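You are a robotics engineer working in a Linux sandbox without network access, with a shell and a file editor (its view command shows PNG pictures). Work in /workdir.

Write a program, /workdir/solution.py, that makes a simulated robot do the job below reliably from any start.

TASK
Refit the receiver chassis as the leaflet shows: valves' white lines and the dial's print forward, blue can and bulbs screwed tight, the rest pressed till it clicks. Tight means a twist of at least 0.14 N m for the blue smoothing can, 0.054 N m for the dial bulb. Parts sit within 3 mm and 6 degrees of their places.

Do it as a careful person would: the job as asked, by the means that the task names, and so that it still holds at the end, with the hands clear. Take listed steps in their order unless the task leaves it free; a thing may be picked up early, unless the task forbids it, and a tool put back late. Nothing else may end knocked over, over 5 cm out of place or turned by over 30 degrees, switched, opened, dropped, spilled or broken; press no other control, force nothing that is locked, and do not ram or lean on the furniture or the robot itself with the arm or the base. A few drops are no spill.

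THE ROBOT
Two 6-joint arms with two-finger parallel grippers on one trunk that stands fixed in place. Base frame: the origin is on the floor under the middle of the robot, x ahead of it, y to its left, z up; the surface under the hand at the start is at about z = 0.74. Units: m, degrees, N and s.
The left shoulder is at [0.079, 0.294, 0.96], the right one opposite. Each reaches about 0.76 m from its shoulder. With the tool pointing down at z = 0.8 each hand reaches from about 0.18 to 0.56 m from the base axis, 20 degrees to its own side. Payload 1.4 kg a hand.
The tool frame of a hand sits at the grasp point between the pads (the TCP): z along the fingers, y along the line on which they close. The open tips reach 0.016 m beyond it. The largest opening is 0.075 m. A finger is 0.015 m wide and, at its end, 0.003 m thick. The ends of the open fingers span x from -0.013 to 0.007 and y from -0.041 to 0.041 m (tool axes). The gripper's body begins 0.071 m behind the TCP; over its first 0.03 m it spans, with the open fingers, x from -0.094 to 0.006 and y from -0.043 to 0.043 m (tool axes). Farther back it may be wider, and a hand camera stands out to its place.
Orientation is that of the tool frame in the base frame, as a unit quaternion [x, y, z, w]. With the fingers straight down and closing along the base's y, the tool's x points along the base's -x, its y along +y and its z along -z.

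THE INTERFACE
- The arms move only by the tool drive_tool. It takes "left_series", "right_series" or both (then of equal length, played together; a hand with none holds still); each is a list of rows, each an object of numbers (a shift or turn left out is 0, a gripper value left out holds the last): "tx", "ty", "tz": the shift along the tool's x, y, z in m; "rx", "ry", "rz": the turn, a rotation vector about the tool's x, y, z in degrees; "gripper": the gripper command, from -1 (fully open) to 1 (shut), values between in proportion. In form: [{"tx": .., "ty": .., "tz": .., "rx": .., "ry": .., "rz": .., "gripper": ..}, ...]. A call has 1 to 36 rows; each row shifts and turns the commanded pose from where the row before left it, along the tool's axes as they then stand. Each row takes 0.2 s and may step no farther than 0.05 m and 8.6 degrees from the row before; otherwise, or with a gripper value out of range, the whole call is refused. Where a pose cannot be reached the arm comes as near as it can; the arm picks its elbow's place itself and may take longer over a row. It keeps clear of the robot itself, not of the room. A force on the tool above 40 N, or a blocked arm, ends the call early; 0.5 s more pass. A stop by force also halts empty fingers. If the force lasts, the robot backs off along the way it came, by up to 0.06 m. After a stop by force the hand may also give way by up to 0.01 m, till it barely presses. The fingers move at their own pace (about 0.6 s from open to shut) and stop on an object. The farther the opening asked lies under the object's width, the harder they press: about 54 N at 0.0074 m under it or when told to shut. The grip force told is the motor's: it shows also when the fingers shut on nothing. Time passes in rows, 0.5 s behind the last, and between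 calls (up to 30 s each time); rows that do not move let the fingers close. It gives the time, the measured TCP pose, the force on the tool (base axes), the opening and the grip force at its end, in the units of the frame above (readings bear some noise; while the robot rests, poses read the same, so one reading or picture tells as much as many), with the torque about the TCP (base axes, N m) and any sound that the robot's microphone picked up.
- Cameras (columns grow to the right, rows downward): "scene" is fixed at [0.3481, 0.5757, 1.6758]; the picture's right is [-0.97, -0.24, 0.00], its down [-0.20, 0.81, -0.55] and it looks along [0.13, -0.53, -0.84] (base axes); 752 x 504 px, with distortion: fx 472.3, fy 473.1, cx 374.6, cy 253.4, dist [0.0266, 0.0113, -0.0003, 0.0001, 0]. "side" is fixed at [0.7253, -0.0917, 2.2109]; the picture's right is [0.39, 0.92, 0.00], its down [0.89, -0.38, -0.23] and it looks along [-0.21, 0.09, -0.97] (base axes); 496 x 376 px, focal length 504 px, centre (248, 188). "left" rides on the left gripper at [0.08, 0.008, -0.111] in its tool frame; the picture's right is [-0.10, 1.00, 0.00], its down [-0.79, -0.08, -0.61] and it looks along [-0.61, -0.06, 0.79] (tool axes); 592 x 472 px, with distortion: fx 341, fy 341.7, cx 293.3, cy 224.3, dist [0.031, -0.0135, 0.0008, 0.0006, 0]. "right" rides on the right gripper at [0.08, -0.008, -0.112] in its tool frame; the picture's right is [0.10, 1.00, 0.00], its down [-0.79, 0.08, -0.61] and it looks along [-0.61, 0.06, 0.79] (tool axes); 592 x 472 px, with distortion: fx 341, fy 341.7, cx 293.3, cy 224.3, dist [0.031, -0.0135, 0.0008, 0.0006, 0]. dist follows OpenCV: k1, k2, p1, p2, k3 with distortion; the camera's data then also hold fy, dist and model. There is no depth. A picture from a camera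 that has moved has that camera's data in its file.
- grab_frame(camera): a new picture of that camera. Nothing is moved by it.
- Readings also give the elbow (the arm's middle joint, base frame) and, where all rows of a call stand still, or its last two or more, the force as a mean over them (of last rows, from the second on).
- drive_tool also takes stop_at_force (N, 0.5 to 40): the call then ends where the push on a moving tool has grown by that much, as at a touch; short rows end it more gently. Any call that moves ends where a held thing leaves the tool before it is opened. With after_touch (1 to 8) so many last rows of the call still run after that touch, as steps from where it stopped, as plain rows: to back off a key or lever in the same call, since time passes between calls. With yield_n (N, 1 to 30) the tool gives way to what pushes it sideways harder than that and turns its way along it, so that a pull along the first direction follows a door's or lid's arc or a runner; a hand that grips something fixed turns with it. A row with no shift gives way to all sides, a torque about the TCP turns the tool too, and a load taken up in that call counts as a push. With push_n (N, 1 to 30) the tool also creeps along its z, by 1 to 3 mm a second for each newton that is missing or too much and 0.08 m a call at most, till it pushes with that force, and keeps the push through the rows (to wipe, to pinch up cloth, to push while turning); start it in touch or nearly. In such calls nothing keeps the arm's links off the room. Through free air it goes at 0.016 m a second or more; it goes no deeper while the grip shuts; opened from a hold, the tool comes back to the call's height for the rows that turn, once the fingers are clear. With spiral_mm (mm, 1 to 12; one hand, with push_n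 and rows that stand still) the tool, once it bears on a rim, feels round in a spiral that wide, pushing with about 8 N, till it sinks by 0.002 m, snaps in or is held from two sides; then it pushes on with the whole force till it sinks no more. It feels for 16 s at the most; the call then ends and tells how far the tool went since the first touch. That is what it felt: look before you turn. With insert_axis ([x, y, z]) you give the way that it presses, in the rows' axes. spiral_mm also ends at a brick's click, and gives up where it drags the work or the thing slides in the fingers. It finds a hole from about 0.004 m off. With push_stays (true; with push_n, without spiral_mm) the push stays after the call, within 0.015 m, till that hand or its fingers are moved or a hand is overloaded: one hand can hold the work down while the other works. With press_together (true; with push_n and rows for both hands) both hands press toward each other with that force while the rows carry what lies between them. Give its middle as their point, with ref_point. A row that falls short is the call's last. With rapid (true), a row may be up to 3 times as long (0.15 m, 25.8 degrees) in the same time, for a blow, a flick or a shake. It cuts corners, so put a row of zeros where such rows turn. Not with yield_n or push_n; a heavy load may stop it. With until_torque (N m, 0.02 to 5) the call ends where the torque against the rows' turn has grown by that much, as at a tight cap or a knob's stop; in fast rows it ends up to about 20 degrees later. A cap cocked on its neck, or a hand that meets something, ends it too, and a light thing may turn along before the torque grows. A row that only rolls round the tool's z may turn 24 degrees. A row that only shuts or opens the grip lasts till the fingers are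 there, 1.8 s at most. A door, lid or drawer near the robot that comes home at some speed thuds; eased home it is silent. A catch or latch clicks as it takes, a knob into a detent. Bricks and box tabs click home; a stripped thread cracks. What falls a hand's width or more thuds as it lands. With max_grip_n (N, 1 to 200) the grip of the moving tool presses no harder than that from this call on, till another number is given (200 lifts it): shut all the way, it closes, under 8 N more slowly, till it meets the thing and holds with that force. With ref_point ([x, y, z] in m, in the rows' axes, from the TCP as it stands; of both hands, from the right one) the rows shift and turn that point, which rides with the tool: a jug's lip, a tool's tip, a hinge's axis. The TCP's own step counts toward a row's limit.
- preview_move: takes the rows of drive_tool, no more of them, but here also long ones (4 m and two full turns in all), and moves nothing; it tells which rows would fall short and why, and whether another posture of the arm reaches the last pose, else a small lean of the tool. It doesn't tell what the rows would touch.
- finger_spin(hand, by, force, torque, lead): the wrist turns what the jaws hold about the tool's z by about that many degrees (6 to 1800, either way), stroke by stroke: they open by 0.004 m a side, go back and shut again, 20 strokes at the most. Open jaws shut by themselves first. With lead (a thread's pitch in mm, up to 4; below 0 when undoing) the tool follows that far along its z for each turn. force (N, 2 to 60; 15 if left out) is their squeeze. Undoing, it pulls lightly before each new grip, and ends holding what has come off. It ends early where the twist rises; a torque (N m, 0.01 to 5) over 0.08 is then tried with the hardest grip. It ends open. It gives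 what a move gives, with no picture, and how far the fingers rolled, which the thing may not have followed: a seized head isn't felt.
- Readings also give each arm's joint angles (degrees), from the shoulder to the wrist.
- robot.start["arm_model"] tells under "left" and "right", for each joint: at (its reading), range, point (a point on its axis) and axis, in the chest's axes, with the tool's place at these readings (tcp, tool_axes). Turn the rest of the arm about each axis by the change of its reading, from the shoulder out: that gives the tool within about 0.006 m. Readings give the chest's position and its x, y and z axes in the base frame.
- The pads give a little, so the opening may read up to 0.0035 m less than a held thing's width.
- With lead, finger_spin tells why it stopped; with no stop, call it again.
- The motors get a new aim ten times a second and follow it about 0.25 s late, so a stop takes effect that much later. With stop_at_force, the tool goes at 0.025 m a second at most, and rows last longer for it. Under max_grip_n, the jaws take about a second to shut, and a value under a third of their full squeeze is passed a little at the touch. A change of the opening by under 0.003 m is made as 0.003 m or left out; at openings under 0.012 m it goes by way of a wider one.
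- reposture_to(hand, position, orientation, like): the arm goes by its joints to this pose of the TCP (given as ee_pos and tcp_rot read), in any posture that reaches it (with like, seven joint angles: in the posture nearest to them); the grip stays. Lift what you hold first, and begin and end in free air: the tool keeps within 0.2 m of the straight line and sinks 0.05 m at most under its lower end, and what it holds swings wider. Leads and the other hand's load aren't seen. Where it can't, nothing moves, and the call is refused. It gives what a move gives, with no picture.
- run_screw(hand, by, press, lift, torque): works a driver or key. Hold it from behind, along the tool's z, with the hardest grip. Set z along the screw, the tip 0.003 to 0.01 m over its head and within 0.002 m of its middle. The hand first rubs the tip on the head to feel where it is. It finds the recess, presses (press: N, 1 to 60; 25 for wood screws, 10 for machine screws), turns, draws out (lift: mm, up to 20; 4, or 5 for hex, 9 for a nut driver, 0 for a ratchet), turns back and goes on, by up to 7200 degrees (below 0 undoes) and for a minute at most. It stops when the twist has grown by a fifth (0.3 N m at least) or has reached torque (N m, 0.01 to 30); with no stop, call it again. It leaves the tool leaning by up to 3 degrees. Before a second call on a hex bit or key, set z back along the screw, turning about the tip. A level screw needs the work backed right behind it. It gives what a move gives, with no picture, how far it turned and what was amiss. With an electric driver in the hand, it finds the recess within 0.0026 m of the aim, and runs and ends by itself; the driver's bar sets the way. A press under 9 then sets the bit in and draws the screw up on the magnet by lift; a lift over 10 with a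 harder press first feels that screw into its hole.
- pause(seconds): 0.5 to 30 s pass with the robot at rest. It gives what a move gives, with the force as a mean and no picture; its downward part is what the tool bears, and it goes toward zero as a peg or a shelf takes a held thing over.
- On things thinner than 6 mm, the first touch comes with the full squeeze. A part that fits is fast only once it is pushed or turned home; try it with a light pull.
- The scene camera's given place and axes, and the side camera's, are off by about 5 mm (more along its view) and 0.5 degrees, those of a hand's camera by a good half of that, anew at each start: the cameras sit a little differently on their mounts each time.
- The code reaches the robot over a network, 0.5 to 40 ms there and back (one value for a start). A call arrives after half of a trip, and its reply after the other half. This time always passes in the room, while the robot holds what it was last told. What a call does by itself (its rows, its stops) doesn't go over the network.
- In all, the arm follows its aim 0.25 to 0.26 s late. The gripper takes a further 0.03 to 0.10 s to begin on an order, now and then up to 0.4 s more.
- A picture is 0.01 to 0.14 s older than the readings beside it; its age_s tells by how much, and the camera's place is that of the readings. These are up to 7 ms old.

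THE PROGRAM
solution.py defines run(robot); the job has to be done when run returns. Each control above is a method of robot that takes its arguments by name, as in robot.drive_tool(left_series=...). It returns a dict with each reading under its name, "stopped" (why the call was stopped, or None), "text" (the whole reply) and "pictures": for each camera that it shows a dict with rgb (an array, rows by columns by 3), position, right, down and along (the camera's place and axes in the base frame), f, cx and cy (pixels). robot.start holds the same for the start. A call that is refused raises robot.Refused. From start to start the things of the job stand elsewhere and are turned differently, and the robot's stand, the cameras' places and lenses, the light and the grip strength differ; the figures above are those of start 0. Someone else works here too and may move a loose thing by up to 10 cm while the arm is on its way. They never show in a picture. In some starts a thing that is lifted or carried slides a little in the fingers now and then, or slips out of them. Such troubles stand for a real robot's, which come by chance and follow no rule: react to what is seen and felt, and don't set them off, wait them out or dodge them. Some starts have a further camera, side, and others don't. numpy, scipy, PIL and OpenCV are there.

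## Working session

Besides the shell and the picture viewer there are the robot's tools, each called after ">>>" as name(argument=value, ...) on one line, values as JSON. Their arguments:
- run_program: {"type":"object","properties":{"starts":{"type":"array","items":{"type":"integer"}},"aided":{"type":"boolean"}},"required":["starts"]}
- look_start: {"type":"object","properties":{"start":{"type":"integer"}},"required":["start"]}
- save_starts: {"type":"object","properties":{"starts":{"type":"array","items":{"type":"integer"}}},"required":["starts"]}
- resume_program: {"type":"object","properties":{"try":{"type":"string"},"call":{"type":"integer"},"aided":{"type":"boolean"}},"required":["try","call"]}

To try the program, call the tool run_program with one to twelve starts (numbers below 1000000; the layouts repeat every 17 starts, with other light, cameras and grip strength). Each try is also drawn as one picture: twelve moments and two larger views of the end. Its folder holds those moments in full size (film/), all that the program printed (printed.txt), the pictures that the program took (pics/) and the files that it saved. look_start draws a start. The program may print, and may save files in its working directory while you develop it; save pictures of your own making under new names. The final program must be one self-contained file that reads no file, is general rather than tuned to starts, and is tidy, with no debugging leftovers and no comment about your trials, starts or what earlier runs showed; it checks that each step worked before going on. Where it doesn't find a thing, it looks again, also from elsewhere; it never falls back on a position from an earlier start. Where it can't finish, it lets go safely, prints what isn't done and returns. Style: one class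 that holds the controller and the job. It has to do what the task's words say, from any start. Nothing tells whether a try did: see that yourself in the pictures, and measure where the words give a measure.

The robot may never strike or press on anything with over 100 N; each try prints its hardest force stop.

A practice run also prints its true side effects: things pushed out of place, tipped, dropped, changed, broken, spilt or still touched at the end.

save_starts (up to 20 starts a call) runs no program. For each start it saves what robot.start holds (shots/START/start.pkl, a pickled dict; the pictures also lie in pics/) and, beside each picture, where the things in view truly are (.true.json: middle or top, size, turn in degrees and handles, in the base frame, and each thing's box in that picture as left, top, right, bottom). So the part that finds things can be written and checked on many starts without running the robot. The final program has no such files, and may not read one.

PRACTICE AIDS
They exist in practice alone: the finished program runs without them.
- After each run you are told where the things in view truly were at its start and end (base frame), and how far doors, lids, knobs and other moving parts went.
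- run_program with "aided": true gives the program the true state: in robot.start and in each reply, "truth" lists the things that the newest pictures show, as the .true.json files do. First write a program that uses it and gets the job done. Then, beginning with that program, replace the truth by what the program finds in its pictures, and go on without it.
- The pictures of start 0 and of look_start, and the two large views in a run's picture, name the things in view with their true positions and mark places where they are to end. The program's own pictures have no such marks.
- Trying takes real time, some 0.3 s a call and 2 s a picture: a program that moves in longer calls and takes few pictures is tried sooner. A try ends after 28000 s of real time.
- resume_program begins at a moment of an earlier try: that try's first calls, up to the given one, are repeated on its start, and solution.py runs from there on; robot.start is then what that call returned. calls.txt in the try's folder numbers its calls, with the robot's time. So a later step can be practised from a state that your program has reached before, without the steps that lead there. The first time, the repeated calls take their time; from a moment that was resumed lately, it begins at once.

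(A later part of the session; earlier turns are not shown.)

```bash
cd /workdir && cat src/c_track.py src/d_move.py src/e_look.py
```

```text
    # ------------------------------------------------------------ belief
    # Things, hands and cameras form a tree of frames. One Kalman filter holds
    # the error of every frame against its parent and the arms' joint errors.

    def add(self, name, parent, local, shape=(), spread=(0,) * 6):
        """Enter a frame, or enter it anew, with a spread in mm and degrees."""
        if name in self.nodes:
            slot = self.nodes[name].slot
            self.cov[slot] = self.cov[:, slot] = 0
        else:
            slot = self.new_slot(6)
        self.nodes[name] = Data(parent=parent, local=local, shape=shape, slot=slot)
        self.loosen(name, spread)

    def new_slot(self, size):
        self.cov = np.pad(self.cov, (0, size))
        return slice(len(self.cov) - size, len(self.cov))

    def loosen(self, name, spread, axes=np.eye(4)):
        """Doubt a frame by so many mm and degrees more, along and about the given axes."""
        slot, root = self.nodes[name].slot, adjoint(axes) * spread * np.repeat([MM, DEG], 3)
        self.cov[slot, slot] += root @ root.T

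    def pose(self, name, change=None):
        """Where a frame is in the room, optionally under a change of the belief."""
        if name is None:
            return np.eye(4)
        if name in HANDS:
            arm = self.arms[name]
            return self.true_tool(name, arm.read, arm.joints, 0 if change is None else change[arm.slot])
        node = self.nodes[name]
        pose = self.pose(node.parent, change) @ node.local
        return pose if change is None else pose @ nudge(change[node.slot])

    def twist(self, name, change):
        """How a frame moves in the room for each entry of the belief."""
        out = np.zeros((6, len(self.cov)))
        if name in HANDS:
            arm = self.arms[name]
            _, axes, points = chain(arm, arm.joints)
            by_joints = np.hstack([np.cross(points, axes), axes]).T @ joint_terms(arm, arm.joints)
            out[:, arm.slot] = np.hstack([by_joints, adjoint(level(arm.points[0]))])
        elif name is not None:
            out = self.twist(self.nodes[name].parent, change)
            out[:, self.nodes[name].slot] = adjoint(self.pose(name, change))
        return out

    def true_tool(self, hand, read, joints, change=0):
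        """Where the tool truly is when the motors read this pose."""
        arm = self.arms[hand]
        errors, foot = arm.errors + change, level(arm.points[0])
        bent = chain(arm, joints + joint_terms(arm, joints) @ errors[:10] / DEG)[0]
        return foot @ nudge(errors[10:]) @ inv(foot) @ bent @ inv(chain(arm, joints)[0]) @ read

    def adopt(self, fit):
        for node in self.nodes.values():
            node.local = node.local @ nudge(fit.change[node.slot])
        for arm in self.arms.values():
            arm.errors = arm.errors + fit.change[arm.slot]
        self.cov = (fit.cov + fit.cov.T) / 2

    # ------------------------------------------------------------ fitting shapes to pictures

    def scene_for(self, view, change=None):
        camera = inv(self.pose(view.camera, change))
        return {name: (node.shape, camera @ self.pose(name, change))
                for name, node in self.nodes.items() if len(node.shape)}

    def edges_of(self, view, names, change=None, spacing=4):
        scene = self.scene_for(view, change)
        found = {name: expected_edges(view, scene, name, spacing) for name in names}
        found = {name: edges for name, edges in found.items() if edges}
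        if sum(len(edges.points) for edges in found.values()) < 10:
            return None
        keys = vars(next(iter(found.values())))
        edges = Data(**{key: np.concatenate([vars(e)[key] for e in found.values()]) for key in keys})
        edges.thing = np.repeat(np.arange(len(found)), [len(e.points) for e in found.values()])
        edges.names = list(found)
        return edges

    def placed(self, view, edges, change):
        """The edge points in the camera, and how they move there with the belief."""
        camera, shake = inv(self.pose(view.camera, change)), self.twist(view.camera, change)
        points = np.zeros_like(edges.points)
        moves = np.zeros(points.shape + (len(self.cov),))
        for k, name in enumerate(edges.names):
            own, twist = edges.thing == k, self.twist(name, change) - shake
            room = carry(self.pose(name, change), edges.points[own])
            lever = np.cross(np.eye(3)[:, None], room).transpose(1, 2, 0)
            points[own], moves[own] = carry(camera, room), camera[:3, :3] @ (twist[:3] + lever @ twist[3:])
        return points, moves

    def guesses(self, view, edges, count):
        """Try a grid over what the belief leaves open; the best separate changes."""
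        points, moves = self.placed(view, edges, None)
        values, vectors = np.linalg.eigh(self.cov)
        root = vectors * np.sqrt(np.maximum(values, 0))
        flow = (lens_slope(view, points) @ moves @ root).reshape(-1, len(root))
        power, modes = np.linalg.eigh(flow.T @ flow / len(points))
        size, modes = np.sqrt(np.maximum(power[::-1][:4], 1e-9)), root @ modes[:, ::-1][:, :4]
        step = 2.0
        while np.prod(2 * (3.2 * size // step) + 1) > 40000:
            step *= 1.1
        axes = [np.arange(-(3.2 * s // step), 3.2 * s // step + 1) * step for s in size]
        grid = np.stack(np.meshgrid(*axes), -1).reshape(-1, 4)
        grid = grid[length(grid / size) < 4]
        pick = np.unique(np.linspace(0, len(points) - 1, 160).astype(int))
        few = Data(normals=edges.normals[pick].astype(np.float32), step=edges.step[pick].astype(np.float32))
        soft = softened(view, step / 2.5) if step > 2.5 else view
        shifts = (moves[pick] @ modes / size).transpose(0, 2, 1)
        score = []
        for part in np.array_split(grid, len(grid) // 2000 + 1):
            pixels = project(view, (points[pick, None] + part @ shifts).astype(np.float32))
            score.append(edges.weight[pick] @ edge_response(soft, few, pixels, strict=True)[1])
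        score = np.concatenate(score) / edges.weight[pick].sum() - 0.003 * length(grid / size) ** 2
        best, floor = [], score.max() - 0.4 * abs(score.max())
        while len(best) < count and score.max() >= floor:
            top = grid[score.argmax()]
            best.append(modes @ (top / size))
            score[length(grid - top) < 2.6 * step] = -9
        return best

    def refine(self, view, edges, change, reaches):
        """Pull the edges onto the picture's, weighing that against the belief."""
        for reach in reaches:
            points, moves = self.placed(view, edges, change)
            offset, sure = match_edges(view, edges, project(view, points), reach)
            rows = (edges.normals[:, None] @ lens_slope(view, points) @ moves)[:, 0]
            wanted, left = offset + rows @ change, offset
            for scale in (0.6 * reach, 0.4 * reach, 0.25 * reach):
                weight = sure * edges.weight / (1 + (left / scale) ** 2) ** 2
                weight = weight / (0.5 + weight.sum() / 120)
                known = rows.T * weight
                cov = np.linalg.solve(np.eye(len(self.cov)) + self.cov @ known @ rows, self.cov)
                change = cov @ known @ wanted
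                left = wanted - rows @ change
        agree = sure * np.exp(-0.5 * left ** 2) * edges.weight
        counts = np.bincount(edges.thing, edges.weight)
        return Data(change=change, cov=cov, score=agree.sum() / counts.sum(), count=counts.sum(),
                    each=dict(zip(edges.names, np.bincount(edges.thing, agree) / counts)),
                    counts=dict(zip(edges.names, counts)))

    def fit(self, view, names, tries=4, spacing=4):
        """The best fit of the named things to the picture; None if out of sight."""
        edges = self.edges_of(view, names, spacing=spacing)
        if edges is None:
            return None
        fits = [self.refine(view, edges, guess, (5, 3, 3)) for guess in self.guesses(view, edges, tries)]
        best = max(fits, key=lambda fit: fit.score)
        edges = self.edges_of(view, names, best.change, spacing * 0.75)
        return self.refine(view, edges, best.change, (4, 3, 2.5)) if edges else None


    # ------------------------------------------------------------ moving

    def take(self, reply, hands=HANDS):
        """Take in new readings. The farther a hand has moved, the less is known of its play."""
        self.reply, self.sounds = reply, self.sounds + str(reply.get("heard", ""))
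        for hand in hands:
            arm = self.arms[hand]
            moved = as_six(inv(arm.read) @ reading(reply, hand))
            arm.read, arm.gap = reading(reply, hand), reply[hand + "_finger_gap"]
            arm.joints = np.array(reply[hand + "_joint angles"])[arm.real]
            kept = np.exp(-length(moved[:3]) / 0.04 - length(moved[3:]) / 0.3)
            arm.droop, arm.doubt = arm.droop * kept ** 0.15, 1 - (1 - arm.doubt) * kept ** 0.3
            node = self.nodes[hand + " hand"]
            node.local = nudge(kept * as_six(node.local))
            self.cov[node.slot] *= kept
            self.cov[:, node.slot] *= kept
            self.loosen(hand + " hand", PLAY * np.sqrt(1.2 - kept ** 2))
            for side, name in zip(FINGERS, fingers_of(hand)):
                self.add(name, hand + " hand", level((0, side * arm.gap / 2, 0)), FINGERS[side])

    def aim_for(self, hand, pose):
        """What to ask of the motors for the hand truly to be at this pose."""
        arm = self.arms[hand]
        wanted = pose @ inv(self.nodes[hand + " flange"].local @ self.nodes[hand + " hand"].local)
        aim = wanted @ inv(self.true_tool(hand, arm.read, arm.joints)) @ arm.read
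        for _ in range(3):
            aim = wanted @ inv(self.true_tool(hand, aim, solve_arm(arm, aim)[0])) @ aim
        return aim @ nudge(arm.droop)

    def drive(self, hand, aims, gap=None, **options):
        """Send the arm through these motor poses, one row each; False if it is stopped on the way."""
        arm = self.arms[hand]
        for _ in range(2):
            aims = [bent(arm, aim) for aim in aims]
            aims = [aim for a, b in zip([arm.aim] + aims, aims) for aim in straight(a, b, 0.048, 8.4)]
        for first in range(0, len(aims), 36):
            rows, last = [], arm.aim
            for aim in aims[first:first + 36]:
                step = as_six(inv(last) @ aim) / np.repeat([1, DEG], 3)
                rows.append(dict(zip(("tx", "ty", "tz", "rx", "ry", "rz"), step.tolist())))
                if gap is not None:
                    rows[-1]["gripper"] = float(np.clip(1 - 2 * gap / 0.075, -1, 1))
                last = aim
            self.take(self.robot.drive_tool(**{hand + "_series": rows}, **options), [hand])
            arm.aim = last
            if self.reply["stopped"] or "out of reach" in self.reply["text"]:
                self.hold_still(hand)
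                break
        self.check_grip(hand)
        return arm.aim is aims[-1]

    def hold_still(self, hand):
        """After a call that was cut short, give the arms a known command again: where they are."""
        self.take(self.reply)
        for arm in self.arms.values():
            arm.aim = bent(arm, arm.read)
        aim = self.arms[hand].aim
        with suppress(self.robot.Refused):
            self.take(self.robot.reposture_to(
                hand=hand, position=aim[:3, 3].tolist(), like=list(self.reply[hand + "_joint angles"]),
                orientation=Rotation.from_matrix(aim[:3, :3]).as_quat().tolist()))

    def move(self, hand, pose, gap=None, step=0.012):
        """Bring the hand straight to a true pose in free air."""
        arm, aim = self.arms[hand], self.aim_for(hand, pose)
        foot = aim @ self.nodes[arm.holds].local if arm.holds else aim
        self.settle(hand, straight(arm.aim, eased(arm, aim, foot[:3, 3], 1.2), step, 3), gap)

    def settle(self, hand, aims, gap=None, before=()):
        """Go through these motor poses to rest in free air, and learn how far the arm droops there."""
        arm = self.arms[hand]
        if not self.drive(hand, [*before, *shaken(arm, aims)], gap):
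            raise Halted(f"the {hand} arm was stopped on its way")
        if apart(arm.read, arm.aim)[0] < 14:
            arm.droop = arm.droop + arm.doubt * (as_six(inv(arm.read) @ arm.aim) - arm.droop)
            arm.doubt = 0.5

    def set_gap(self, hand, gap, force=200):
        return self.drive(hand, [self.arms[hand].aim], gap, max_grip_n=force)

    def obstacles(self, but=()):
        return [(node.shape, inv(self.pose(name))) for name, node in self.nodes.items()
                if len(node.shape) and name not in but and not (node.parent or "").startswith(HANDS)]

    def elbow_room(self, hand, pose):
        """The gap between the forearm or wrist and the bench's side wall."""
        return clearance([(BENCH[1:], inv(self.pose("bench")))], limb(self.arms[hand], pose), 0.1) - 0.045

    def carried_points(self, hand, gap):
        points, held = hand_points(gap), self.arms[hand].holds
        if held:
            points = np.vstack([points, carry(self.nodes[held].local, outline_points(PARTS[held].shape, 6))])
        return points

    def travel(self, hand, pose, gap=None):
        """Go to a true pose through free air, by the lowest way that keeps clear of all things."""
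        arm = self.arms[hand]
        obstacles = self.obstacles()
        points = self.carried_points(hand, max(arm.gap, gap or 0))
        goal = self.aim_for(hand, pose)
        goal = raised(arm, goal, goal[2, 3])

        def room(aims):
            true = [self.true_tool(hand, aim, solve_arm(arm, aim)[0]) for aim in aims]
            return np.array([clearance(obstacles, carry(tool, points), self.elbow_room(hand, tool)) for tool in true])

        best = None
        for rise in (None, 0.0, 0.02, 0.04, 0.07, 0.1, 0.13, 0.16):
            ends = [arm.aim, goal]
            if rise is not None:
                ends = [raised(arm, end, max(arm.aim[2, 3], goal[2, 3]) + rise) for end in ends]
            legs = [(straight, arm.aim, ends[0]), (partial(swung, arm), *ends), (straight, ends[1], goal)]
            way = [arm.aim] + [aim for make, a, b in legs for aim in make(a, b, 0.012, 5)]
            free = room(way)
            walked = np.cumsum([0] + [length(b[:3, 3] - a[:3, 3]) for a, b in zip(way, way[1:])])
            wanted = np.minimum(np.minimum(free[0] + 0.2 * walked, free[-1] + 0.2 * (walked[-1] - walked)), 0.022)
            spare = (free - wanted).min()
            if best is None or spare > best[0]:
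                best = spare, legs
            if spare > -0.003:
                break
        aims = []
        for (make, a, b), step in zip(best[1], (0.02, 0.035, 0.02)):
            if length(as_six(inv(a) @ b)) > 1e-4:
                aims += make(a, b, step) + [b]
        self.settle(hand, [goal], gap, aims[:-1])

    def park(self, hand):
        rest = frame(leaning(0, 15), (0.26, 0.31 if hand == "left" else -0.31, 0.98))
        if apart(self.pose(hand + " hand"), rest)[0] > 40:
            self.travel(hand, rest)

    # ------------------------------------------------------------ looking

    def picture(self, camera):
        reply = self.robot.grab_frame(camera=camera)
        self.sounds += str(reply.get("heard", ""))
        return make_view(reply["pictures"][camera], camera)

    def standing(self):
        """The things that are on the bench, not in a hand."""
        return [name for name, node in self.nodes.items()
                if len(node.shape) and not (node.parent or "").startswith(HANDS)]

    def update(self, view, names, least=0.3, **options):
        """Fit the things to the picture and believe the result if it is good."""
        fit = self.fit(view, names, **options)
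        if fit is None or fit.score < least:
            return None
        self.adopt(fit)
        return fit

    def trial(self, view, names, doubted, spread, axes=np.eye(4)):
        """The fit that results if one frame is doubted more; the belief stays as it is."""
        kept = self.cov.copy()
        self.loosen(doubted, spread, axes)
        fit, self.cov = self.fit(view, names), kept
        return fit

    def follow(self, view, name):
        """Find a held part again: as it sat in the fingers, or shifted if that fits clearly better."""
        self.loosen(name, (0.2, 0, 0.2, 0, 0.7, 0), self.pivot(name))
        fit = self.fit(view, [name])
        for spread, gain in ((SLIDE, 0.08), (SWIVEL, 0.18)):
            if fit and name != self.entered:
                moved = self.trial(view, [name], name, spread, self.pivot(name))
                if moved and moved.score > max(fit.score + gain, 0.35):
                    fit = moved
        if fit and fit.score > 0.25:
            self.adopt(fit)
            view.seen[name] = fit.score

    def pivot(self, name):
        """A frame in a held part at the spot between the pads: y along the jaws, z up the part."""
        hand = inv(self.nodes[name].local)
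        return level(carry(hand, (-4 * MM, 0, self.grasp.pad * MM)), heading_of(hand[:, 1]) - 90)

    def look(self, hand, patient=True):
        """Take a picture with a hand's camera and bring the belief up to it."""
        view = self.picture(hand)
        self.update(view, fingers_of(hand), 0.45)
        things = [name for name in self.standing() if name not in ("bench", "leaflet")]
        fit = self.fit(view, things)
        if fit and fit.score < 0.45:
            fit = self.trial(view, things, hand + " hand", 3 * PLAY)
        view.seen = {name: 0 for name in things if fit and fit.counts.get(name, 0) > 12}
        view.missing = set()
        if fit and fit.score > 0.35:
            self.adopt(fit)
            view.seen = {name: fit.each[name] for name in view.seen}
            for name in things:
                if fit.counts.get(name, 0) > 40 and view.seen[name] < 0.35 and self.nodes[name].parent is None:
                    self.catch_up(view, name)
        elif fit and patient:  # the arm may still be swinging
            self.take(self.robot.pause(seconds=2.5), [hand])
            return self.look(hand, False)
        for arm in self.arms.values():
            if arm.holds:
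                self.follow(view, arm.holds)
        return view

    def catch_up(self, view, name):
        """Follow a thing that has been pushed a little, or note that it is gone."""
        fit = self.trial(view, self.group(name), name, (7, 7, 0, 0, 0, 3))
        if fit and fit.score > max(view.seen[name] + 0.15, 0.45):
            self.adopt(fit)
            view.seen.update(fit.each)
        elif view.seen[name] < 0.2:
            view.missing.add(name)

    def face(self, hand, point, swing=0, slant=25):
        """Look at a point with a hand's camera, from swing degrees aside of the arm's
        own way there, with the hand leaning by about slant degrees."""
        arm, other = self.arms[hand], other_than(hand)
        heading = heading_of(point - arm.points[0])
        obstacles, points = self.obstacles(), self.carried_points(hand, 0.075)
        avoid = carry(self.pose(other + " hand"), self.carried_points(other, self.arms[other].gap))[::4]
        other_limb, best = limb(self.arms[other], self.arms[other].read), None
        for share, lean, far in itertools.product((1, 0.5, 0), range(slant - 20, 60, 10), np.arange(0.26, 0.5, 0.04)):
            sight = carry(arm.mount, far * unit(np.array([0, -0.3, 1])))
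            pose = frame(leaning(heading + swing * share, lean), point) @ level(-sight)
            own = carry(pose, points)
            worth = min(1, solve_arm(arm, pose)[1] / 10, (own[:, 2].min() - TABLE_Z - 0.1) / 0.03,
                        clearance(obstacles, own, self.elbow_room(hand, pose)) / 0.035,
                        (cdist(own[::4], avoid).min() - 0.06) / 0.06,
                        (cdist(limb(arm, pose), other_limb).min() - 0.12) / 0.06)
            worth -= abs(lean - slant) / 200 + far - 0.6 * share
            if best is None or worth > best[0]:
                best = worth, pose
        with suppress(Halted):
            self.travel(hand, best[1], None if arm.holds else 0.075)
        return self.look(hand)
```

```bash
cd /workdir && cat src/f_find.py src/g_plan.py
```

```text
    # ------------------------------------------------------------ finding things

    def group(self, name):
        """A thing and what stands in it."""
        return [name] + [child for child, node in self.nodes.items() if node.parent == name]

    def known(self, name):
        return bool(self.pose(name)[2, 3] > 0)

    def shape_of(self, name):
        """A part's shape; a valve's is without its white line till that has been seen."""
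        return PARTS[name].shape[:-2] if name in self.unread else PARTS[name].shape

    def middle(self, name):
        return carry(self.pose(name), middle_of(self.nodes[name].shape))

    def seek(self, view, name, places):
        """Search the picture for a thing in the fields around these places; True if it is found."""
        node, kept = self.nodes[name], self.cov.copy()
        best = Data(worth=1.9, fit=None)
        for twin, (shape, pose) in self.scene_for(view).items():
            if shape is node.shape and twin != name and self.known(twin) and pose[2, 3] > 0.05:
                view = painted_out(view, carry(pose, outline_points(shape, 3)))
        for place in places:
            self.add(name, None, place, node.shape, FIELD)
            fit = self.fit(view, self.group(name), spacing=3)
            if fit and fit.score > 0.4 and (fit.score - 0.25) * fit.count ** 0.5 > best.worth:
                best = Data(worth=(fit.score - 0.25) * fit.count ** 0.5, fit=fit, node=self.nodes[name])
                if fit.score > 0.58 and best.worth > 4:
                    break
        self.nodes[name], self.cov = best.node if best.fit else node, kept
        if best.fit:
            self.adopt(best.fit)
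            self.loosen(name, (2, 2, 0, 0, 0, 1))
        return best.fit is not None

    def inspect(self, hand, name, swing=0):
        """Look closely at where a thing is believed to be; True if it is there."""
        if name == "dial stand":
            swing -= 35
        view = self.face(hand, carry(self.pose(name), UP * 0.03), swing)
        if view.seen.get(name, 0) < 0.35 and not self.seek(view, name, [self.pose(name)]):
            return False
        for valve_name in self.unread & set(self.group(name)):
            self.read_line(view, valve_name)
        return True

    def sweep(self, hand, name):
        """Search the bench for a thing with a hand's camera, field by field."""
        places = FIXTURES[name].places
        for middle in dict.fromkeys(tuple(place[:3, 3]) for place in places):
            self.nodes[name].local = NOWHERE
            near = [place for place in places if tuple(place[:3, 3]) == middle]
            if self.seek(self.face(hand, np.array(middle)), name, near) and self.inspect(hand, name):
                return
        self.nodes[name].local = NOWHERE

    def overview(self):
        """Pictures of the fixed cameras, with the arms out of the way."""
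        for hand in HANDS:
            self.park(hand)
        return [self.picture(camera) for camera in self.fixed]

    def survey(self, doubted=()):
        """Seek from afar whatever is not where it is believed to be, then
        look at that from near by, which also shows each arm's errors."""
        views, first_time = self.overview(), not any(map(self.known, SCREENS))
        for view in views:
            self.update(view, ["bench"])
        lost, loose = {}, [name for name in FIXTURES if self.nodes[name].parent is None and name not in self.astray]
        for name in loose:
            if not any(self.update(view, self.group(name), 0.42, spacing=3) for view in views):
                lost[name] = [self.pose(name) @ level((0, 0, 0), yaw) for yaw in (0, -22, 22)] + FIXTURES[name].places
                self.nodes[name].local = NOWHERE
        for name, places in lost.items():
            if not any(self.seek(view, name, places) for view in views):
                self.nodes[name].local = places[0]
        if first_time and all(map(self.known, SCREENS)):
            self.nodes.update(zip(SCREENS, sorted(map(self.nodes.get, SCREENS), key=lambda node: node.local[0, 3])))
        for hand, name in itertools.product(HANDS[::-1], loose):
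            if hand in FIXTURES[name].hands and (name in lost or name in doubted):
                self.park(other_than(hand))
                wanted = name == "chassis" or set(self.group(name)) & set(PARTS)
                if not (self.known(name) and self.inspect(hand, name)) and wanted:
                    self.sweep(hand, name)

    def study(self, view):
        camera, scene = self.pose(view.camera), self.scene_for(view)
        if not view.camera.startswith(HANDS):
            for k, point in enumerate(np.vstack([limb(arm, arm.read) for arm in self.arms.values()])[::2]):
                scene[k] = LIMB, inv(camera) @ level(point)
        return studied(view, scene, camera)

    def gaze(self, point, swing=0):
        """A steep view of a point from the nearer hand, studied for what is odd in it."""
        hand = self.nearer_hand(level(point))
        self.park(other_than(hand))
        return self.study(self.face(hand, point, swing, 5 if swing else -5))

    def ground(self, middle, reaches, step):
        """Spots over a field of the bench, each on top of whatever is known to stand there."""
        eye = level((*middle[:2], TABLE_Z + 9))
        rays = unit(lattice((*reaches, 0), step) - 9 * UP)
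        depth = cast({name: (self.nodes[name].shape, inv(eye) @ self.pose(name)) for name in self.standing()}, rays)[0]
        spots = carry(eye, rays * np.minimum(depth, -9 / rays[:, 2])[:, None])
        return spots[spots[:, 2] < TABLE_Z + 0.115]

    def hunting_grounds(self, last):
        """Views, each with the spots to try in it and the likeness that is worth a closer
        look: first around where a part was last, then everywhere."""
        for swing in (0, 60 if last[1] > 0 else -60):
            yield self.gaze(last, swing), self.ground(last, (130, 130), 5), 0.16
        for view in map(self.study, self.overview()):
            for y in sorted((-0.24, 0.3), key=lambda y: abs(y - last[1])):
                yield view, self.ground((0.5, y), (280, 1000 * abs(y) + 30), 7), 0.25
        fields = lattice((200, 400, 0), 200) + (0.54, 0.03, last[2])
        for field in sorted(fields, key=lambda field: length(field - last)):
            yield self.gaze(field), self.ground(field, (130, 130), 6), 0.25

    def sightings(self, shape, last):
        """Points at which a stray part seems to be: plain ones at once, faint ones when all has been seen."""
        poses = [resting(shape, 0.005 * UP, *posture) for posture in POSTURES]
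        tried, faint = [NOWHERE[:2, 3]], []
        for view, spots, plain in self.hunting_grounds(last):
            for _ in range(2):
                spots = spots[cdist(spots[:, :2], tried).min(1) > 0.04]
                field = np.r_[spots.mean(0)[:2], TABLE_Z]
                guess = likeliest([view], shape, level(field) @ poses, spots - field)[0]
                if guess.worth < plain:
                    faint.append(guess)
                    break
                tried.append(guess.middle[:2])
                yield guess.middle
        for guess in sorted(faint, key=lambda guess: -guess.worth)[:8]:
            if length(guess.middle[:2] - tried).min() > 0.03:
                tried.append(guess.middle[:2])
                yield guess.middle

    def sharpened(self, name, views, pose):
        """Fit a part's edges in several studied views: its pose then, and how well its edges and its looks agree."""
        shape, scores = self.shape_of(name), []
        self.add(name, None, pose, shape)
        for view in views * 2:
            if len(scores) % len(views) == 0:
                self.loosen(name, np.array([3, 3, 5, 4, 4, 0]) / (1 + len(scores)), level(middle_of(shape)))
            self.add("earlier camera", None, inv(view.back), spread=PLAY / 2)
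            fit = self.update(Data(**{**vars(view), "camera": "earlier camera"}), [name], 0.25, spacing=3)
            scores.append(fit.score if fit else 0.2)
        pose = self.pose(name)
        return Data(pose=pose, edges=np.mean(scores[len(views):]),
                    worth=likeliest(views, shape, [pose], lattice((1, 1, 1), 1))[0].worth)

    def hunt(self, name):
        """Find a part that has fallen or been put elsewhere, however it lies and whichever end is which."""
        if "valve" in name:
            self.unread.add(name)
        shape = self.shape_of(name)
        last = np.r_[(self.pose(name) if self.known(name) else self.seat(name))[:2, 3], TABLE_Z + 0.015]
        ends = [np.eye(4), frame(rot((0, np.pi, 0)), 2 * middle_of(shape))]
        enough = 0.05 + 0.16 * np.mean([solid.trust for solid in shape])
        self.add(name, None, NOWHERE, shape)
        self.hunted.add(name)
        for point in self.sightings(shape, last):
            views = [self.gaze(point, swing) for swing in (40, -40, 0)]
            guess = pinned_down(views, shape, point)
            others = self.obstacles(but=[other for other in PARTS if "valve" in other and name in SCREENS])
            if guess.worth > 0.7 * enough and clearance(others, [guess.middle]) > 0:
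                best = max((self.sharpened(name, views, guess.pose @ end) for end in ends),
                           key=lambda found: found.edges + found.worth)
                if guess.worth + best.edges / 3 > enough + 0.12:
                    self.add(name, None, best.pose, shape)
                    self.loosen(name, (2, 2, 2, 2, 2, 0), level(middle_of(shape)))
                    return self.astray.discard(name)
                self.add(name, None, NOWHERE, shape)
        raise Trouble(f"the {name} is nowhere to be seen")

    def read_line(self, view, name):
        """Turn a valve in the belief to where the picture shows its white line."""
        scene = self.scene_for(view)
        pose, node = scene[name][1], self.nodes[name]
        angles = np.arange(-180, 180, 2)
        out = -np.c_[np.cos(angles * DEG), np.sin(angles * DEG), 0 * angles]
        rings = [(13.1, 13), (13.1, 15)] + [(15.4, height) for height in (27, 28.5, 30, 38.5, 40, 41.5)]
        points = carry(pose, np.array([out * radius + UP * height for radius, height in rings]) * MM)
        white = sample(view.image, project(view, points)).min(2)
        ridge = (white - np.maximum(np.roll(white, 6, 1), np.roll(white, -6, 1))) / (white + 20)
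        shown = ((out @ unit(inv(pose)[:3, 3] * [1, 1, 0]) > 0.45)
                 & (cast(scene, unit(points[4]))[2] == list(scene).index(name)))
        score = np.where(shown, np.percentile(ridge, 30, axis=0), 0)
        if score.max() < 0.15:
            return
        best = angles[sum(np.roll(score, k) for k in range(-2, 3)).argmax()]
        if name in self.unread or abs(best) > 5:
            self.add(name, node.parent, node.local @ level((0, 0, 0), best), PARTS[name].shape,
                     (1, 1, 0.3, 0.7, 0.7, 4))
            self.unread.discard(name)

    # ------------------------------------------------------------ choosing a grasp

    def seat(self, name, yaw=0.0, height=None):
        """Where a part belongs, or that place at another height over the chassis' foot (mm)."""
        x, y, z = self.seats[name]
        return self.pose("chassis") @ level(np.array([x, y, z if height is None else height]) * MM, yaw)

    def nearer_hand(self, pose):
        return min(HANDS, key=lambda hand: length(pose[:3, 3] - self.arms[hand].points[0]))

    def ease(self, hand, pose, rise, points, obstacles, at_tips=0.006):
        """How well the hand can work from this pose up: 1 with reach and room to spare, below 0 not."""
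        arm = self.arms[hand]
        aside = abs(wrap(heading_of(pose[:, 1]) - 90 - heading_of(pose[:3, 3] - arm.points[0])))
        if solve_arm(arm, pose)[1] < -10:
            return -2.0
        aim = self.aim_for(hand, pose) @ inv(nudge(arm.droop))
        reach = min(solve_arm(arm, shifted(aim, UP * up))[1] for up in (0, rise)) / 10
        if reach < -0.5:
            return reach
        tips = length(points * [1, 0, 1]) < 0.025
        room = min(clearance(obstacles, carry(pose, points[tips]), at_tips) / at_tips,
                   clearance(obstacles, carry(pose, points[~tips]), 0.011) / 0.011, self.elbow_room(hand, pose) / 0.01)
        return min(reach, room) + 0.1 * min(max(reach, room), 1) - 0.1 - aside / 900

    def plan(self, name, hand, goal, keyed, rise, lower=0.0):
        """The most upright hold on a part that suits both where it is and where it goes."""
        spec, source = PARTS[name], self.pose(name)
        turns, lying = np.array(spec.turns), tilt_of(source) > 25
        ease = partial(self.ease, hand, points=hand_points(spec.opening), obstacles=self.obstacles(but=[name]),
                       at_tips=0.0025 if lying else 0.006)
        leans = sorted(range(-150, 155, 10), key=abs) if lying else range(0, 75, 5)
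        if lying:
            spec = Data(**{**vars(spec), "pad": max(spec.pad + 2, 11), "grip": spec.grip * (1 - lower), "skews": (0,)})
        best = Data(worth=-np.inf, ease=-np.inf)
        for lean, skew, back in itertools.product(leans, spec.skews, spec.backs):
            cost = abs(lean) / 150 + abs(skew) / 70 + back / 200
            if best.worth > 1 - cost:
                continue
            holds = [hold_on(spec, lean, turn, back) for turn in turns]
            taking = np.array([ease(source @ level((0, 0, 0), skew) @ hold, 0.04) for hold in holds])
            if taking.max() - cost < best.worth:
                continue
            putting = np.array([ease(goal @ hold, rise) for hold in holds])
            hidden = np.maximum(np.abs(turns) - 45, 0) / 150 * ("valve" in name)  # its line should face the camera
            take, put = taking.argmax(), putting.argmax()
            if keyed:
                take = put = (np.minimum(taking, putting) - hidden).argmax()
            least = min(taking[take], putting[put])
            if least - cost - keyed * hidden[take] > best.worth:
                best = Data(worth=least - cost - keyed * hidden[take], ease=least, hand=hand, hold=holds[take],
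                            yaw=turns[put] - turns[take], skew=skew, pad=spec.pad)
        return best

    def plan_fitting(self, name):
        """The best hold that takes a part straight to its place."""
        spec = PARTS[name]
        plan = partial(self.plan, name, goal=self.seat(name), keyed=spec.keyed,
                       rise=(spec.rim + spec.over - spec.seat[2] + 10) * MM)
        own = plan(spec.hand)
        return own if own.ease > 0.1 else max(own, plan(other_than(spec.hand)), key=lambda grasp: grasp.ease)

    def plan_changing(self, name):
        """A hold that brings an awkward part to a free spot on the mat near the robot: standing, with
        its line the right way if that can be done, or else lying so that it can be taken well next."""
        spec, pose = PARTS[name], self.pose(name)
        shoulder, obstacles = self.arms[spec.hand].points[0], self.obstacles(but=[name, "bench"])
        spots = [np.array([x, y * np.sign(shoulder[1]), TABLE_Z]) for x, y in HANDY_SPOTS]
        spots.sort(key=lambda spot: -clearance(obstacles, spot[None], 0.07))
        outward, lying = heading_of(spots[0] - shoulder), tilt_of(pose) > 25
        keyed = spec.keyed and not lying
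        turn = 170 if name in self.unread else wrap(outward + 25 - yaw_of(pose))
        goals = [level(spot, yaw_of(pose) + turn * share)
                 for share in ((1, 0.6, 0.3) if keyed else (0,)) for spot in spots[:2] if spec.shape is not BULB]
        if lying or not goals:
            goals += [resting(spec.shape, spots[0], 90, outward + aside) for aside in (0, 180, 60, -60)]
        best = Data(ease=-np.inf)
        for lower, goal in itertools.product((0, 0.35, 0.7) if lying else (0,), goals):
            grasp = self.plan(name, self.nearer_hand(pose), goal, keyed, 0.03, lower)
            if grasp.ease > best.ease + 0.08:
                best, grasp.goal = grasp, goal @ level((0, 0, 0), grasp.yaw)
            if best.ease > 0.3:
                break
        if best.ease < -0.2:
            raise Trouble(f"the {name} lies where the fingers cannot take it")
        return best

    def plan_turning(self, name):
        """The hold on a screwed part from which the nearer hand can turn it well and far clockwise."""
        spec, place = PARTS[name], self.seat(name)
        hand = self.nearer_hand(place)
        ease = partial(self.ease, hand, points=hand_points(spec.opening), obstacles=self.obstacles(but=[name]))
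        best = Data(worth=-np.inf)
        for lean in range(0, 55, 5):
            worth = [ease(place @ hold_on(spec, lean, turn), 0.01) for turn in spec.turns]
            for steps in range(4, 25):
                span = np.min([np.roll(worth, k) for k in range(steps + 1)], 0) - 2.5 / steps - lean / 150
                if span.max() > best.worth:
                    best = Data(worth=span.max(), hand=hand, hold=hold_on(spec, lean, spec.turns[span.argmax()]), yaw=0,
                                skew=0, pad=spec.pad, sweep=7.5 * steps)
        return best
```

```bash
cd /workdir && cat src/h_work.py src/j_job.py src/zz_run.txt
```

```text
    # ------------------------------------------------------------ taking a part

    def expect(self, view, name):
        """Insist that a thing shows where the picture should show it, or else what it stands in."""
        parent = self.nodes[name].parent
        if view.seen.get(name, view.seen.get(parent, 1)) < 0.2:
            self.missed.add(parent or name)
            if name in PARTS and name not in FIXTURES and view.seen.get(parent, 0 if parent else 1) > 0.4:
                self.astray.add(name)
            raise Trouble(f"the {name} is not where it was")
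        return view

    def check_around(self, view, name):
        """Before going down among things: the one wanted is there, and no other has been moved."""
        for moved in self.expect(view, name).missing - self.missed:
            self.missed.add(moved)
            raise Trouble(f"the {moved} is not where it was")
        return view

    def find_line(self, name):
        """Look at a standing valve from several sides till its white line shows."""
        hand = self.nearer_hand(self.pose(name))
        for swing in (0, 50, -50, 90, -90):
            if name in self.unread and tilt_of(self.pose(name)) < 25:
                self.park(other_than(hand))
                self.read_line(self.expect(self.face(hand, self.middle(name), swing), name), name)

    def approach(self, name, grasp):
        """Bring the open fingers down around a part."""
        spec, hand = PARTS[name], grasp.hand
        hold = level((0, 0, 0), grasp.skew) @ grasp.hold
        above = self.pose(name) @ hold
        self.park(other_than(hand))
        self.travel(hand, shifted(above, UP * max(0.045, TABLE_Z + 0.11 - above[2, 3])), spec.opening)
        self.check_around(self.look(hand), name)
        for allowed in (1.2, 1.6, 2, 3, 4):
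            self.move(hand, self.pose(name) @ hold)
            self.expect(self.look(hand), name)
            if apart(self.pose(hand + " hand"), self.pose(name) @ hold)[0] < allowed * (2 - grasp.pad / 10):
                return
        raise Trouble(f"the fingers do not get to the {name}")

    def grip(self, name, hand, force=200):
        spec = PARTS[name]
        self.set_gap(hand, 0, force)
        self.add(name, hand + " hand", inv(self.pose(hand + " hand")) @ self.pose(name), self.shape_of(name))
        local = self.nodes[name].local
        local[1, 3] -= carry(local, UP * self.pivot(name)[2, 3])[1]
        self.loosen(name, (1, 0.7, 1, 1.5, 1.5, 2.5 * spec.keyed), self.pivot(name))
        self.arms[hand].holds = name
        self.check_grip(hand)

    def check_grip(self, hand):
        arm = self.arms[hand]
        if arm.holds and arm.gap < 0.55 * PARTS[arm.holds].width * MM:
            name, arm.holds = arm.holds, None
            self.add(name, None, self.pose(name), PARTS[name].shape)
            self.astray.add(name)
            raise Trouble(f"the {name} is not in the fingers")

    def pick(self, name, grasp):
        """Take a part up from where it stands."""
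        hand, rack = grasp.hand, self.nodes[name].parent
        self.approach(name, grasp)
        self.grasp, grasp.rack, grasp.origin = grasp, rack, self.nodes[name].local
        if rack in RACKS:  # skew jaws turn the rack a little as they shut
            self.nodes[rack].local = self.nodes[rack].local @ level((0, 0, 0), grasp.skew)
        self.grip(name, hand)
        if rack in RACKS:
            self.loosen(rack, np.array([1.5, 1.5, 0, 0, 0, 1]) * (1 + abs(grasp.skew) / 6))
        rise = 0.028 + PARTS[name].over * MM * (self.height_of(name) > DECK - 10)
        self.move(hand, shifted(self.pose(hand + " hand"), UP * rise), step=0.005)
        view = self.look(hand)
        if "valve" in name:
            self.read_line(view, name)

    def set_down(self, name, hand, parent, local):
        """Put the held part down gently, in a rack or on the mat, and draw back."""
        arm = self.arms[hand]
        for go, height in ((self.travel, 0.04), (self.move, 0.012), (self.move, 0.004)):
            go(hand, self.carrying(name, shifted(self.pose(parent) @ local, UP * height)))
            self.look(hand)
        fall = self.middle(name)[2] - carry(self.pose(parent) @ local, middle_of(PARTS[name].shape))[2]
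        self.drive(hand, shaken(arm, straight(arm.aim, shifted(arm.aim, -UP * (fall + 0.004)), 0.002)))
        self.add(name, parent, local, self.shape_of(name), (3, 3, 1, 1, 1, 2))
        arm.holds = None
        self.set_gap(hand, PARTS[name].opening)
        self.move(hand, shifted(self.pose(hand + " hand"), UP * 0.05))
        if self.look(hand).seen.get(name, 1) < 0.2 or tilt_of(local) > 25:  # it may have toppled or rolled
            self.astray.add(name)

    def release(self, name, grasp):
        """Open the fingers on a part that stands in its place on the chassis."""
        spec, height = PARTS[name], max(self.height_of(name), PARTS[name].seat[2])
        self.add(name, "chassis", inv(self.pose("chassis")) @ self.seat(name, grasp.yaw, height), spec.shape,
                 (0.5, 0.5, 1.5, 1, 1, 2 * spec.keyed))
        self.arms[grasp.hand].holds = self.entered = None
        self.set_gap(grasp.hand, spec.opening)

    def leave(self, name, grasp):
        """Let go of a part in its place, draw back and see that it stands there."""
        self.release(name, grasp)
        self.loosen("chassis", (0.3, 0.3, 0, 0, 0, 0.1))
        self.move(grasp.hand, shifted(self.pose(grasp.hand + " hand"), UP * 0.03))
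        self.expect(self.look(grasp.hand), name)

    # ------------------------------------------------------------ fitting a part

    def carrying(self, name, pose):
        """The hand's pose that puts the held part at this pose."""
        return pose @ inv(self.nodes[name].local)

    def off_seat(self, name):
        """Where a part's foot is against its place, in mm along the chassis' axes."""
        return carry(inv(self.seat(name)), self.pose(name)[:3, 3]) / MM

    def height_of(self, name):
        return PARTS[name].seat[2] + self.off_seat(name)[2]

    def second_look(self, name, grasp):
        """Let the other hand's camera tell what the holding hand's own cannot: how far off the part is."""
        other = other_than(grasp.hand)
        self.loosen(name, (1.5, 0, 1.5, 0, 2.5, 0), self.pivot(name))
        view = self.face(other, carry(self.pose(name), UP * 0.01), 15 if other == "left" else -15)
        self.check_around(view, "chassis")
        self.park(other)

    def line_up(self, name, grasp, height, aside=(0, 0), slack=1):
        """Bring the held part's foot over its place, at this height."""
        for allowed in (0.7, 0.9, 1.2, 1.5, 2):
            goal = self.seat(name, 0, height) @ level(np.r_[aside, 0] * MM, grasp.yaw)
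            self.move(grasp.hand, self.carrying(name, goal))
            self.expect(self.look(grasp.hand), "chassis")
            if length(self.off_seat(name)[:2] - aside) < allowed * slack:
                break

    def pushes(self, name, hand, base, forces, ahead=0):
        """The aims that make the hand, standing at the motor pose base, push its part
        straight down, along a line so many mm ahead of the part's axis."""
        point = carry(base @ self.nodes[name].local @ self.pivot(name), (ahead * MM, 0, 0))
        return [loaded(self.arms[hand], base, -UP * force, point) for force in forces]

    def enter(self, name, grasp):
        """Carry the held part over and set it into its opening with a light push."""
        spec, hand = PARTS[name], grasp.hand
        arm, node, aside = self.arms[hand], self.nodes[name], np.zeros(2)
        self.travel(hand, self.carrying(name, self.seat(name, grasp.yaw, spec.rim + spec.over + 22)))
        view = self.check_around(self.look(hand), "chassis")
        if "chassis" not in view.seen or spec.shape is DIAL or apart(node.local, inv(grasp.hold))[0] > 5:
            self.second_look(name, grasp)
        if spec.over:
            self.line_up(name, grasp, spec.rim + spec.over - 8, slack=3)
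        self.sounds = ""
        for attempt in range(6):
            self.line_up(name, grasp, spec.rim + 5, aside, 3 if spec.over else 1)
            base = shifted(arm.aim, -UP * (self.height_of(name) - max(spec.rest, spec.rim - 9)) * MM)
            jiggle = shaken(arm, self.pushes(name, hand, base, (0.5, 1, 2)))
            self.drive(hand, straight(arm.aim, base, 0.002) + [base] + jiggle)
            held, self.entered = node.local, name
            self.loosen(name, (0.5, 0, 1, 0, 2.5, 0), self.pivot(name))
            self.expect(self.look(hand), "chassis")
            sunk = spec.rim - self.height_of(name) > np.clip(0.4 * (spec.rim - spec.rest), 1.4, 3)
            if "snap" in self.sounds or (sunk and length(self.off_seat(name)[:2]) < 6):
                node.local = held
                return
            aside, self.entered = np.clip(aside - 0.6 * self.off_seat(name)[:2], -3, 3), None
            if attempt % 2:
                self.move(hand, self.carrying(name, self.seat(name, grasp.yaw, spec.rim + 15)))
                self.second_look(name, grasp)
        raise Trouble(f"the {name} does not go into its place")

    def press(self, name, grasp, peaks):
        """Push the held part straight down, in ever firmer strokes; True once it is home."""
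        spec, hand = PARTS[name], grasp.hand
        base = self.aim_for(hand, self.carrying(name, self.seat(name, grasp.yaw)))
        push = partial(self.pushes, name, hand, eased(self.arms[hand], base, (base @ self.nodes[name].local)[:3, 3], 1))
        for peak in peaks:
            rocking = np.array([0, -1, -1, 0, 1, 1, 0]) * (peak - 18) / 2.5 if peak > 25 else np.zeros(3)
            self.drive(hand, push(np.arange(3, peak, 3)) + [push([peak], ahead)[0] for ahead in rocking]
                       + push(np.r_[np.arange(peak, 0, -3.5), 0.5]))
            if "snap" in self.sounds:
                return True
            if not spec.clicks:
                self.expect(self.look(hand), "chassis")
                if self.off_seat(name)[2] < 1.5:
                    return True
        return False

    def screw(self, name):
        """Turn a part in, stroke by stroke, till the twist has grown by well over what counts as tight."""
        spec, grasp = PARTS[name], self.plan_turning(name)
        hand, twists = grasp.hand, [0.05]
        self.nodes[name].local[:3, :3] = np.eye(3)
        self.approach(name, grasp)
        for turned in np.arange(0, 1800, grasp.sweep):
            self.grasp, self.entered = grasp, name
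            self.grip(name, hand, SCREW_GRIP)
            height = np.clip(self.height_of(name), spec.seat[2], spec.rest)
            down = height < spec.seat[2] + 2 or turned > 900
            yaws = np.linspace(0, -grasp.sweep, int(grasp.sweep / 6) + 2)
            way = [self.aim_for(hand, self.carrying(name, self.seat(name, yaw, height))) for yaw in yaws]
            way = [self.pushes(name, hand, aim, [2])[0] for aim in way]
            for piece in np.array_split(way, len(way) // 6 if down else 1):
                self.drive(hand, [*piece, piece[-1], piece[-1]])
                twists.append(self.reply[hand + "_ft_torque"][2])
                if down and is_tight(twists, spec.twist):
                    return grasp
            self.release(name, grasp)
            way = [self.aim_for(hand, self.seat(name, yaw, height - 0.6) @ grasp.hold) for yaw in yaws[::-1]]
            self.settle(hand, way[-1:], before=way[:-1])
            self.expect(self.look(hand), name)
            if apart(self.pose(hand + " hand"), self.pose(name) @ grasp.hold)[0] > 2:
                self.move(hand, self.pose(name) @ grasp.hold)
        self.threaded.discard(name)
        raise Trouble(f"the {name} does not get tight")

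    # ------------------------------------------------------------ the job

    def fetch(self, name):
        """Find a part and take it in a hold that suits its place, if need be by way of the mat."""
        if not self.known("chassis"):
            raise Trouble("the chassis is nowhere to be seen")
        for _ in range(6):
            if name in self.astray or not self.known(name):
                self.hunt(name)
            self.find_line(name)
            if name not in self.unread:
                grasp = self.plan_fitting(name)
                if grasp.ease > (-0.3 if PARTS[name].shape is DIAL else 0.1):
                    return self.pick(name, grasp)
            grasp = self.plan_changing(name)
            self.pick(name, grasp)
            self.set_down(name, grasp.hand, None, grasp.goal)
        raise Trouble(f"the {name} cannot be brought into a fitting hold")

    def press_home(self, name, grasp):
        """Press a part till it clicks, if need be with a new grip that lets it straighten itself."""
        if self.press(name, grasp, (14, 20, 25, 29)):
            return grasp
        self.release(name, grasp)
        self.move(grasp.hand, self.pose(name) @ grasp.hold)
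        self.look(grasp.hand)
        self.grip(name, grasp.hand)
        self.entered = name
        if self.press(name, grasp, (25, 29, 33)):
            return grasp
        self.astray |= self.hunted & {name}  # it may be the wrong way up
        if name == SCREENS[0]:  # the screens look alike, but each fits only its own valve
            self.seats.update(zip(SCREENS, [self.seats[screen] for screen in SCREENS[::-1]]))
        raise Trouble(f"the {name} does not click home")

    def refit(self, name):
        """Take a part on from wherever it is now till it is fast in its place."""
        spec = PARTS[name]
        self.threaded -= self.astray
        if name not in self.threaded:
            if not any(arm.holds for arm in self.arms.values()):
                self.fetch(name)
            self.enter(name, self.grasp)
            if spec.twist:
                self.threaded.add(name)
                self.leave(name, self.grasp)
        grasp = self.screw(name) if spec.twist else self.press_home(name, self.grasp)
        self.done.add(name)
        self.leave(name, grasp)

    def draw_back(self):
        """Leave a part that stands in its opening there, and lift both hands clear of everything."""
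        for hand, arm in self.arms.items():
            self.hold_still(hand)
            arm.droop, arm.doubt = np.zeros(6), 1.0
            with suppress(Trouble):
                if arm.holds and self.entered:
                    self.release(arm.holds, self.grasp)
                pose = self.pose(hand + " hand")
                lowest = carry(pose, self.carried_points(hand, arm.gap))[:, 2].min()
                if lowest < TABLE_Z + 0.14:
                    self.move(hand, shifted(pose, UP * (TABLE_Z + 0.15 - lowest)), step=0.008)
        self.entered = None

    def see_through(self, name):
        """Carry out one step of the leaflet, taking stock afresh after each mishap; True if it is done."""
        self.missed, mishaps = set(), Counter()
        while sum(mishaps.values()) < 10 and 4 not in mishaps.values():
            try:
                if mishaps or not self.known("chassis"):
                    self.survey(self.missed)
                if name not in self.done:
                    self.refit(name)
                break
            except (Trouble, self.robot.Refused) as trouble:
                print(f"At the {name}: {trouble}.")
                mishaps[str(trouble)] += 1
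                self.draw_back()
        return name in self.done

    def run(self):
        finished = all(self.see_through(name) for name in PARTS)
        for hand, arm in self.arms.items():
            with suppress(Trouble, self.robot.Refused):
                if arm.holds:
                    self.set_down(arm.holds, hand, self.grasp.rack, self.grasp.origin)
                self.park(hand)
        print("The chassis is refitted." if finished else
              "Not done: " + ", ".join(name for name in PARTS if name not in self.done) + ".")


def run(robot):
    ChassisRefit(robot).run()
```

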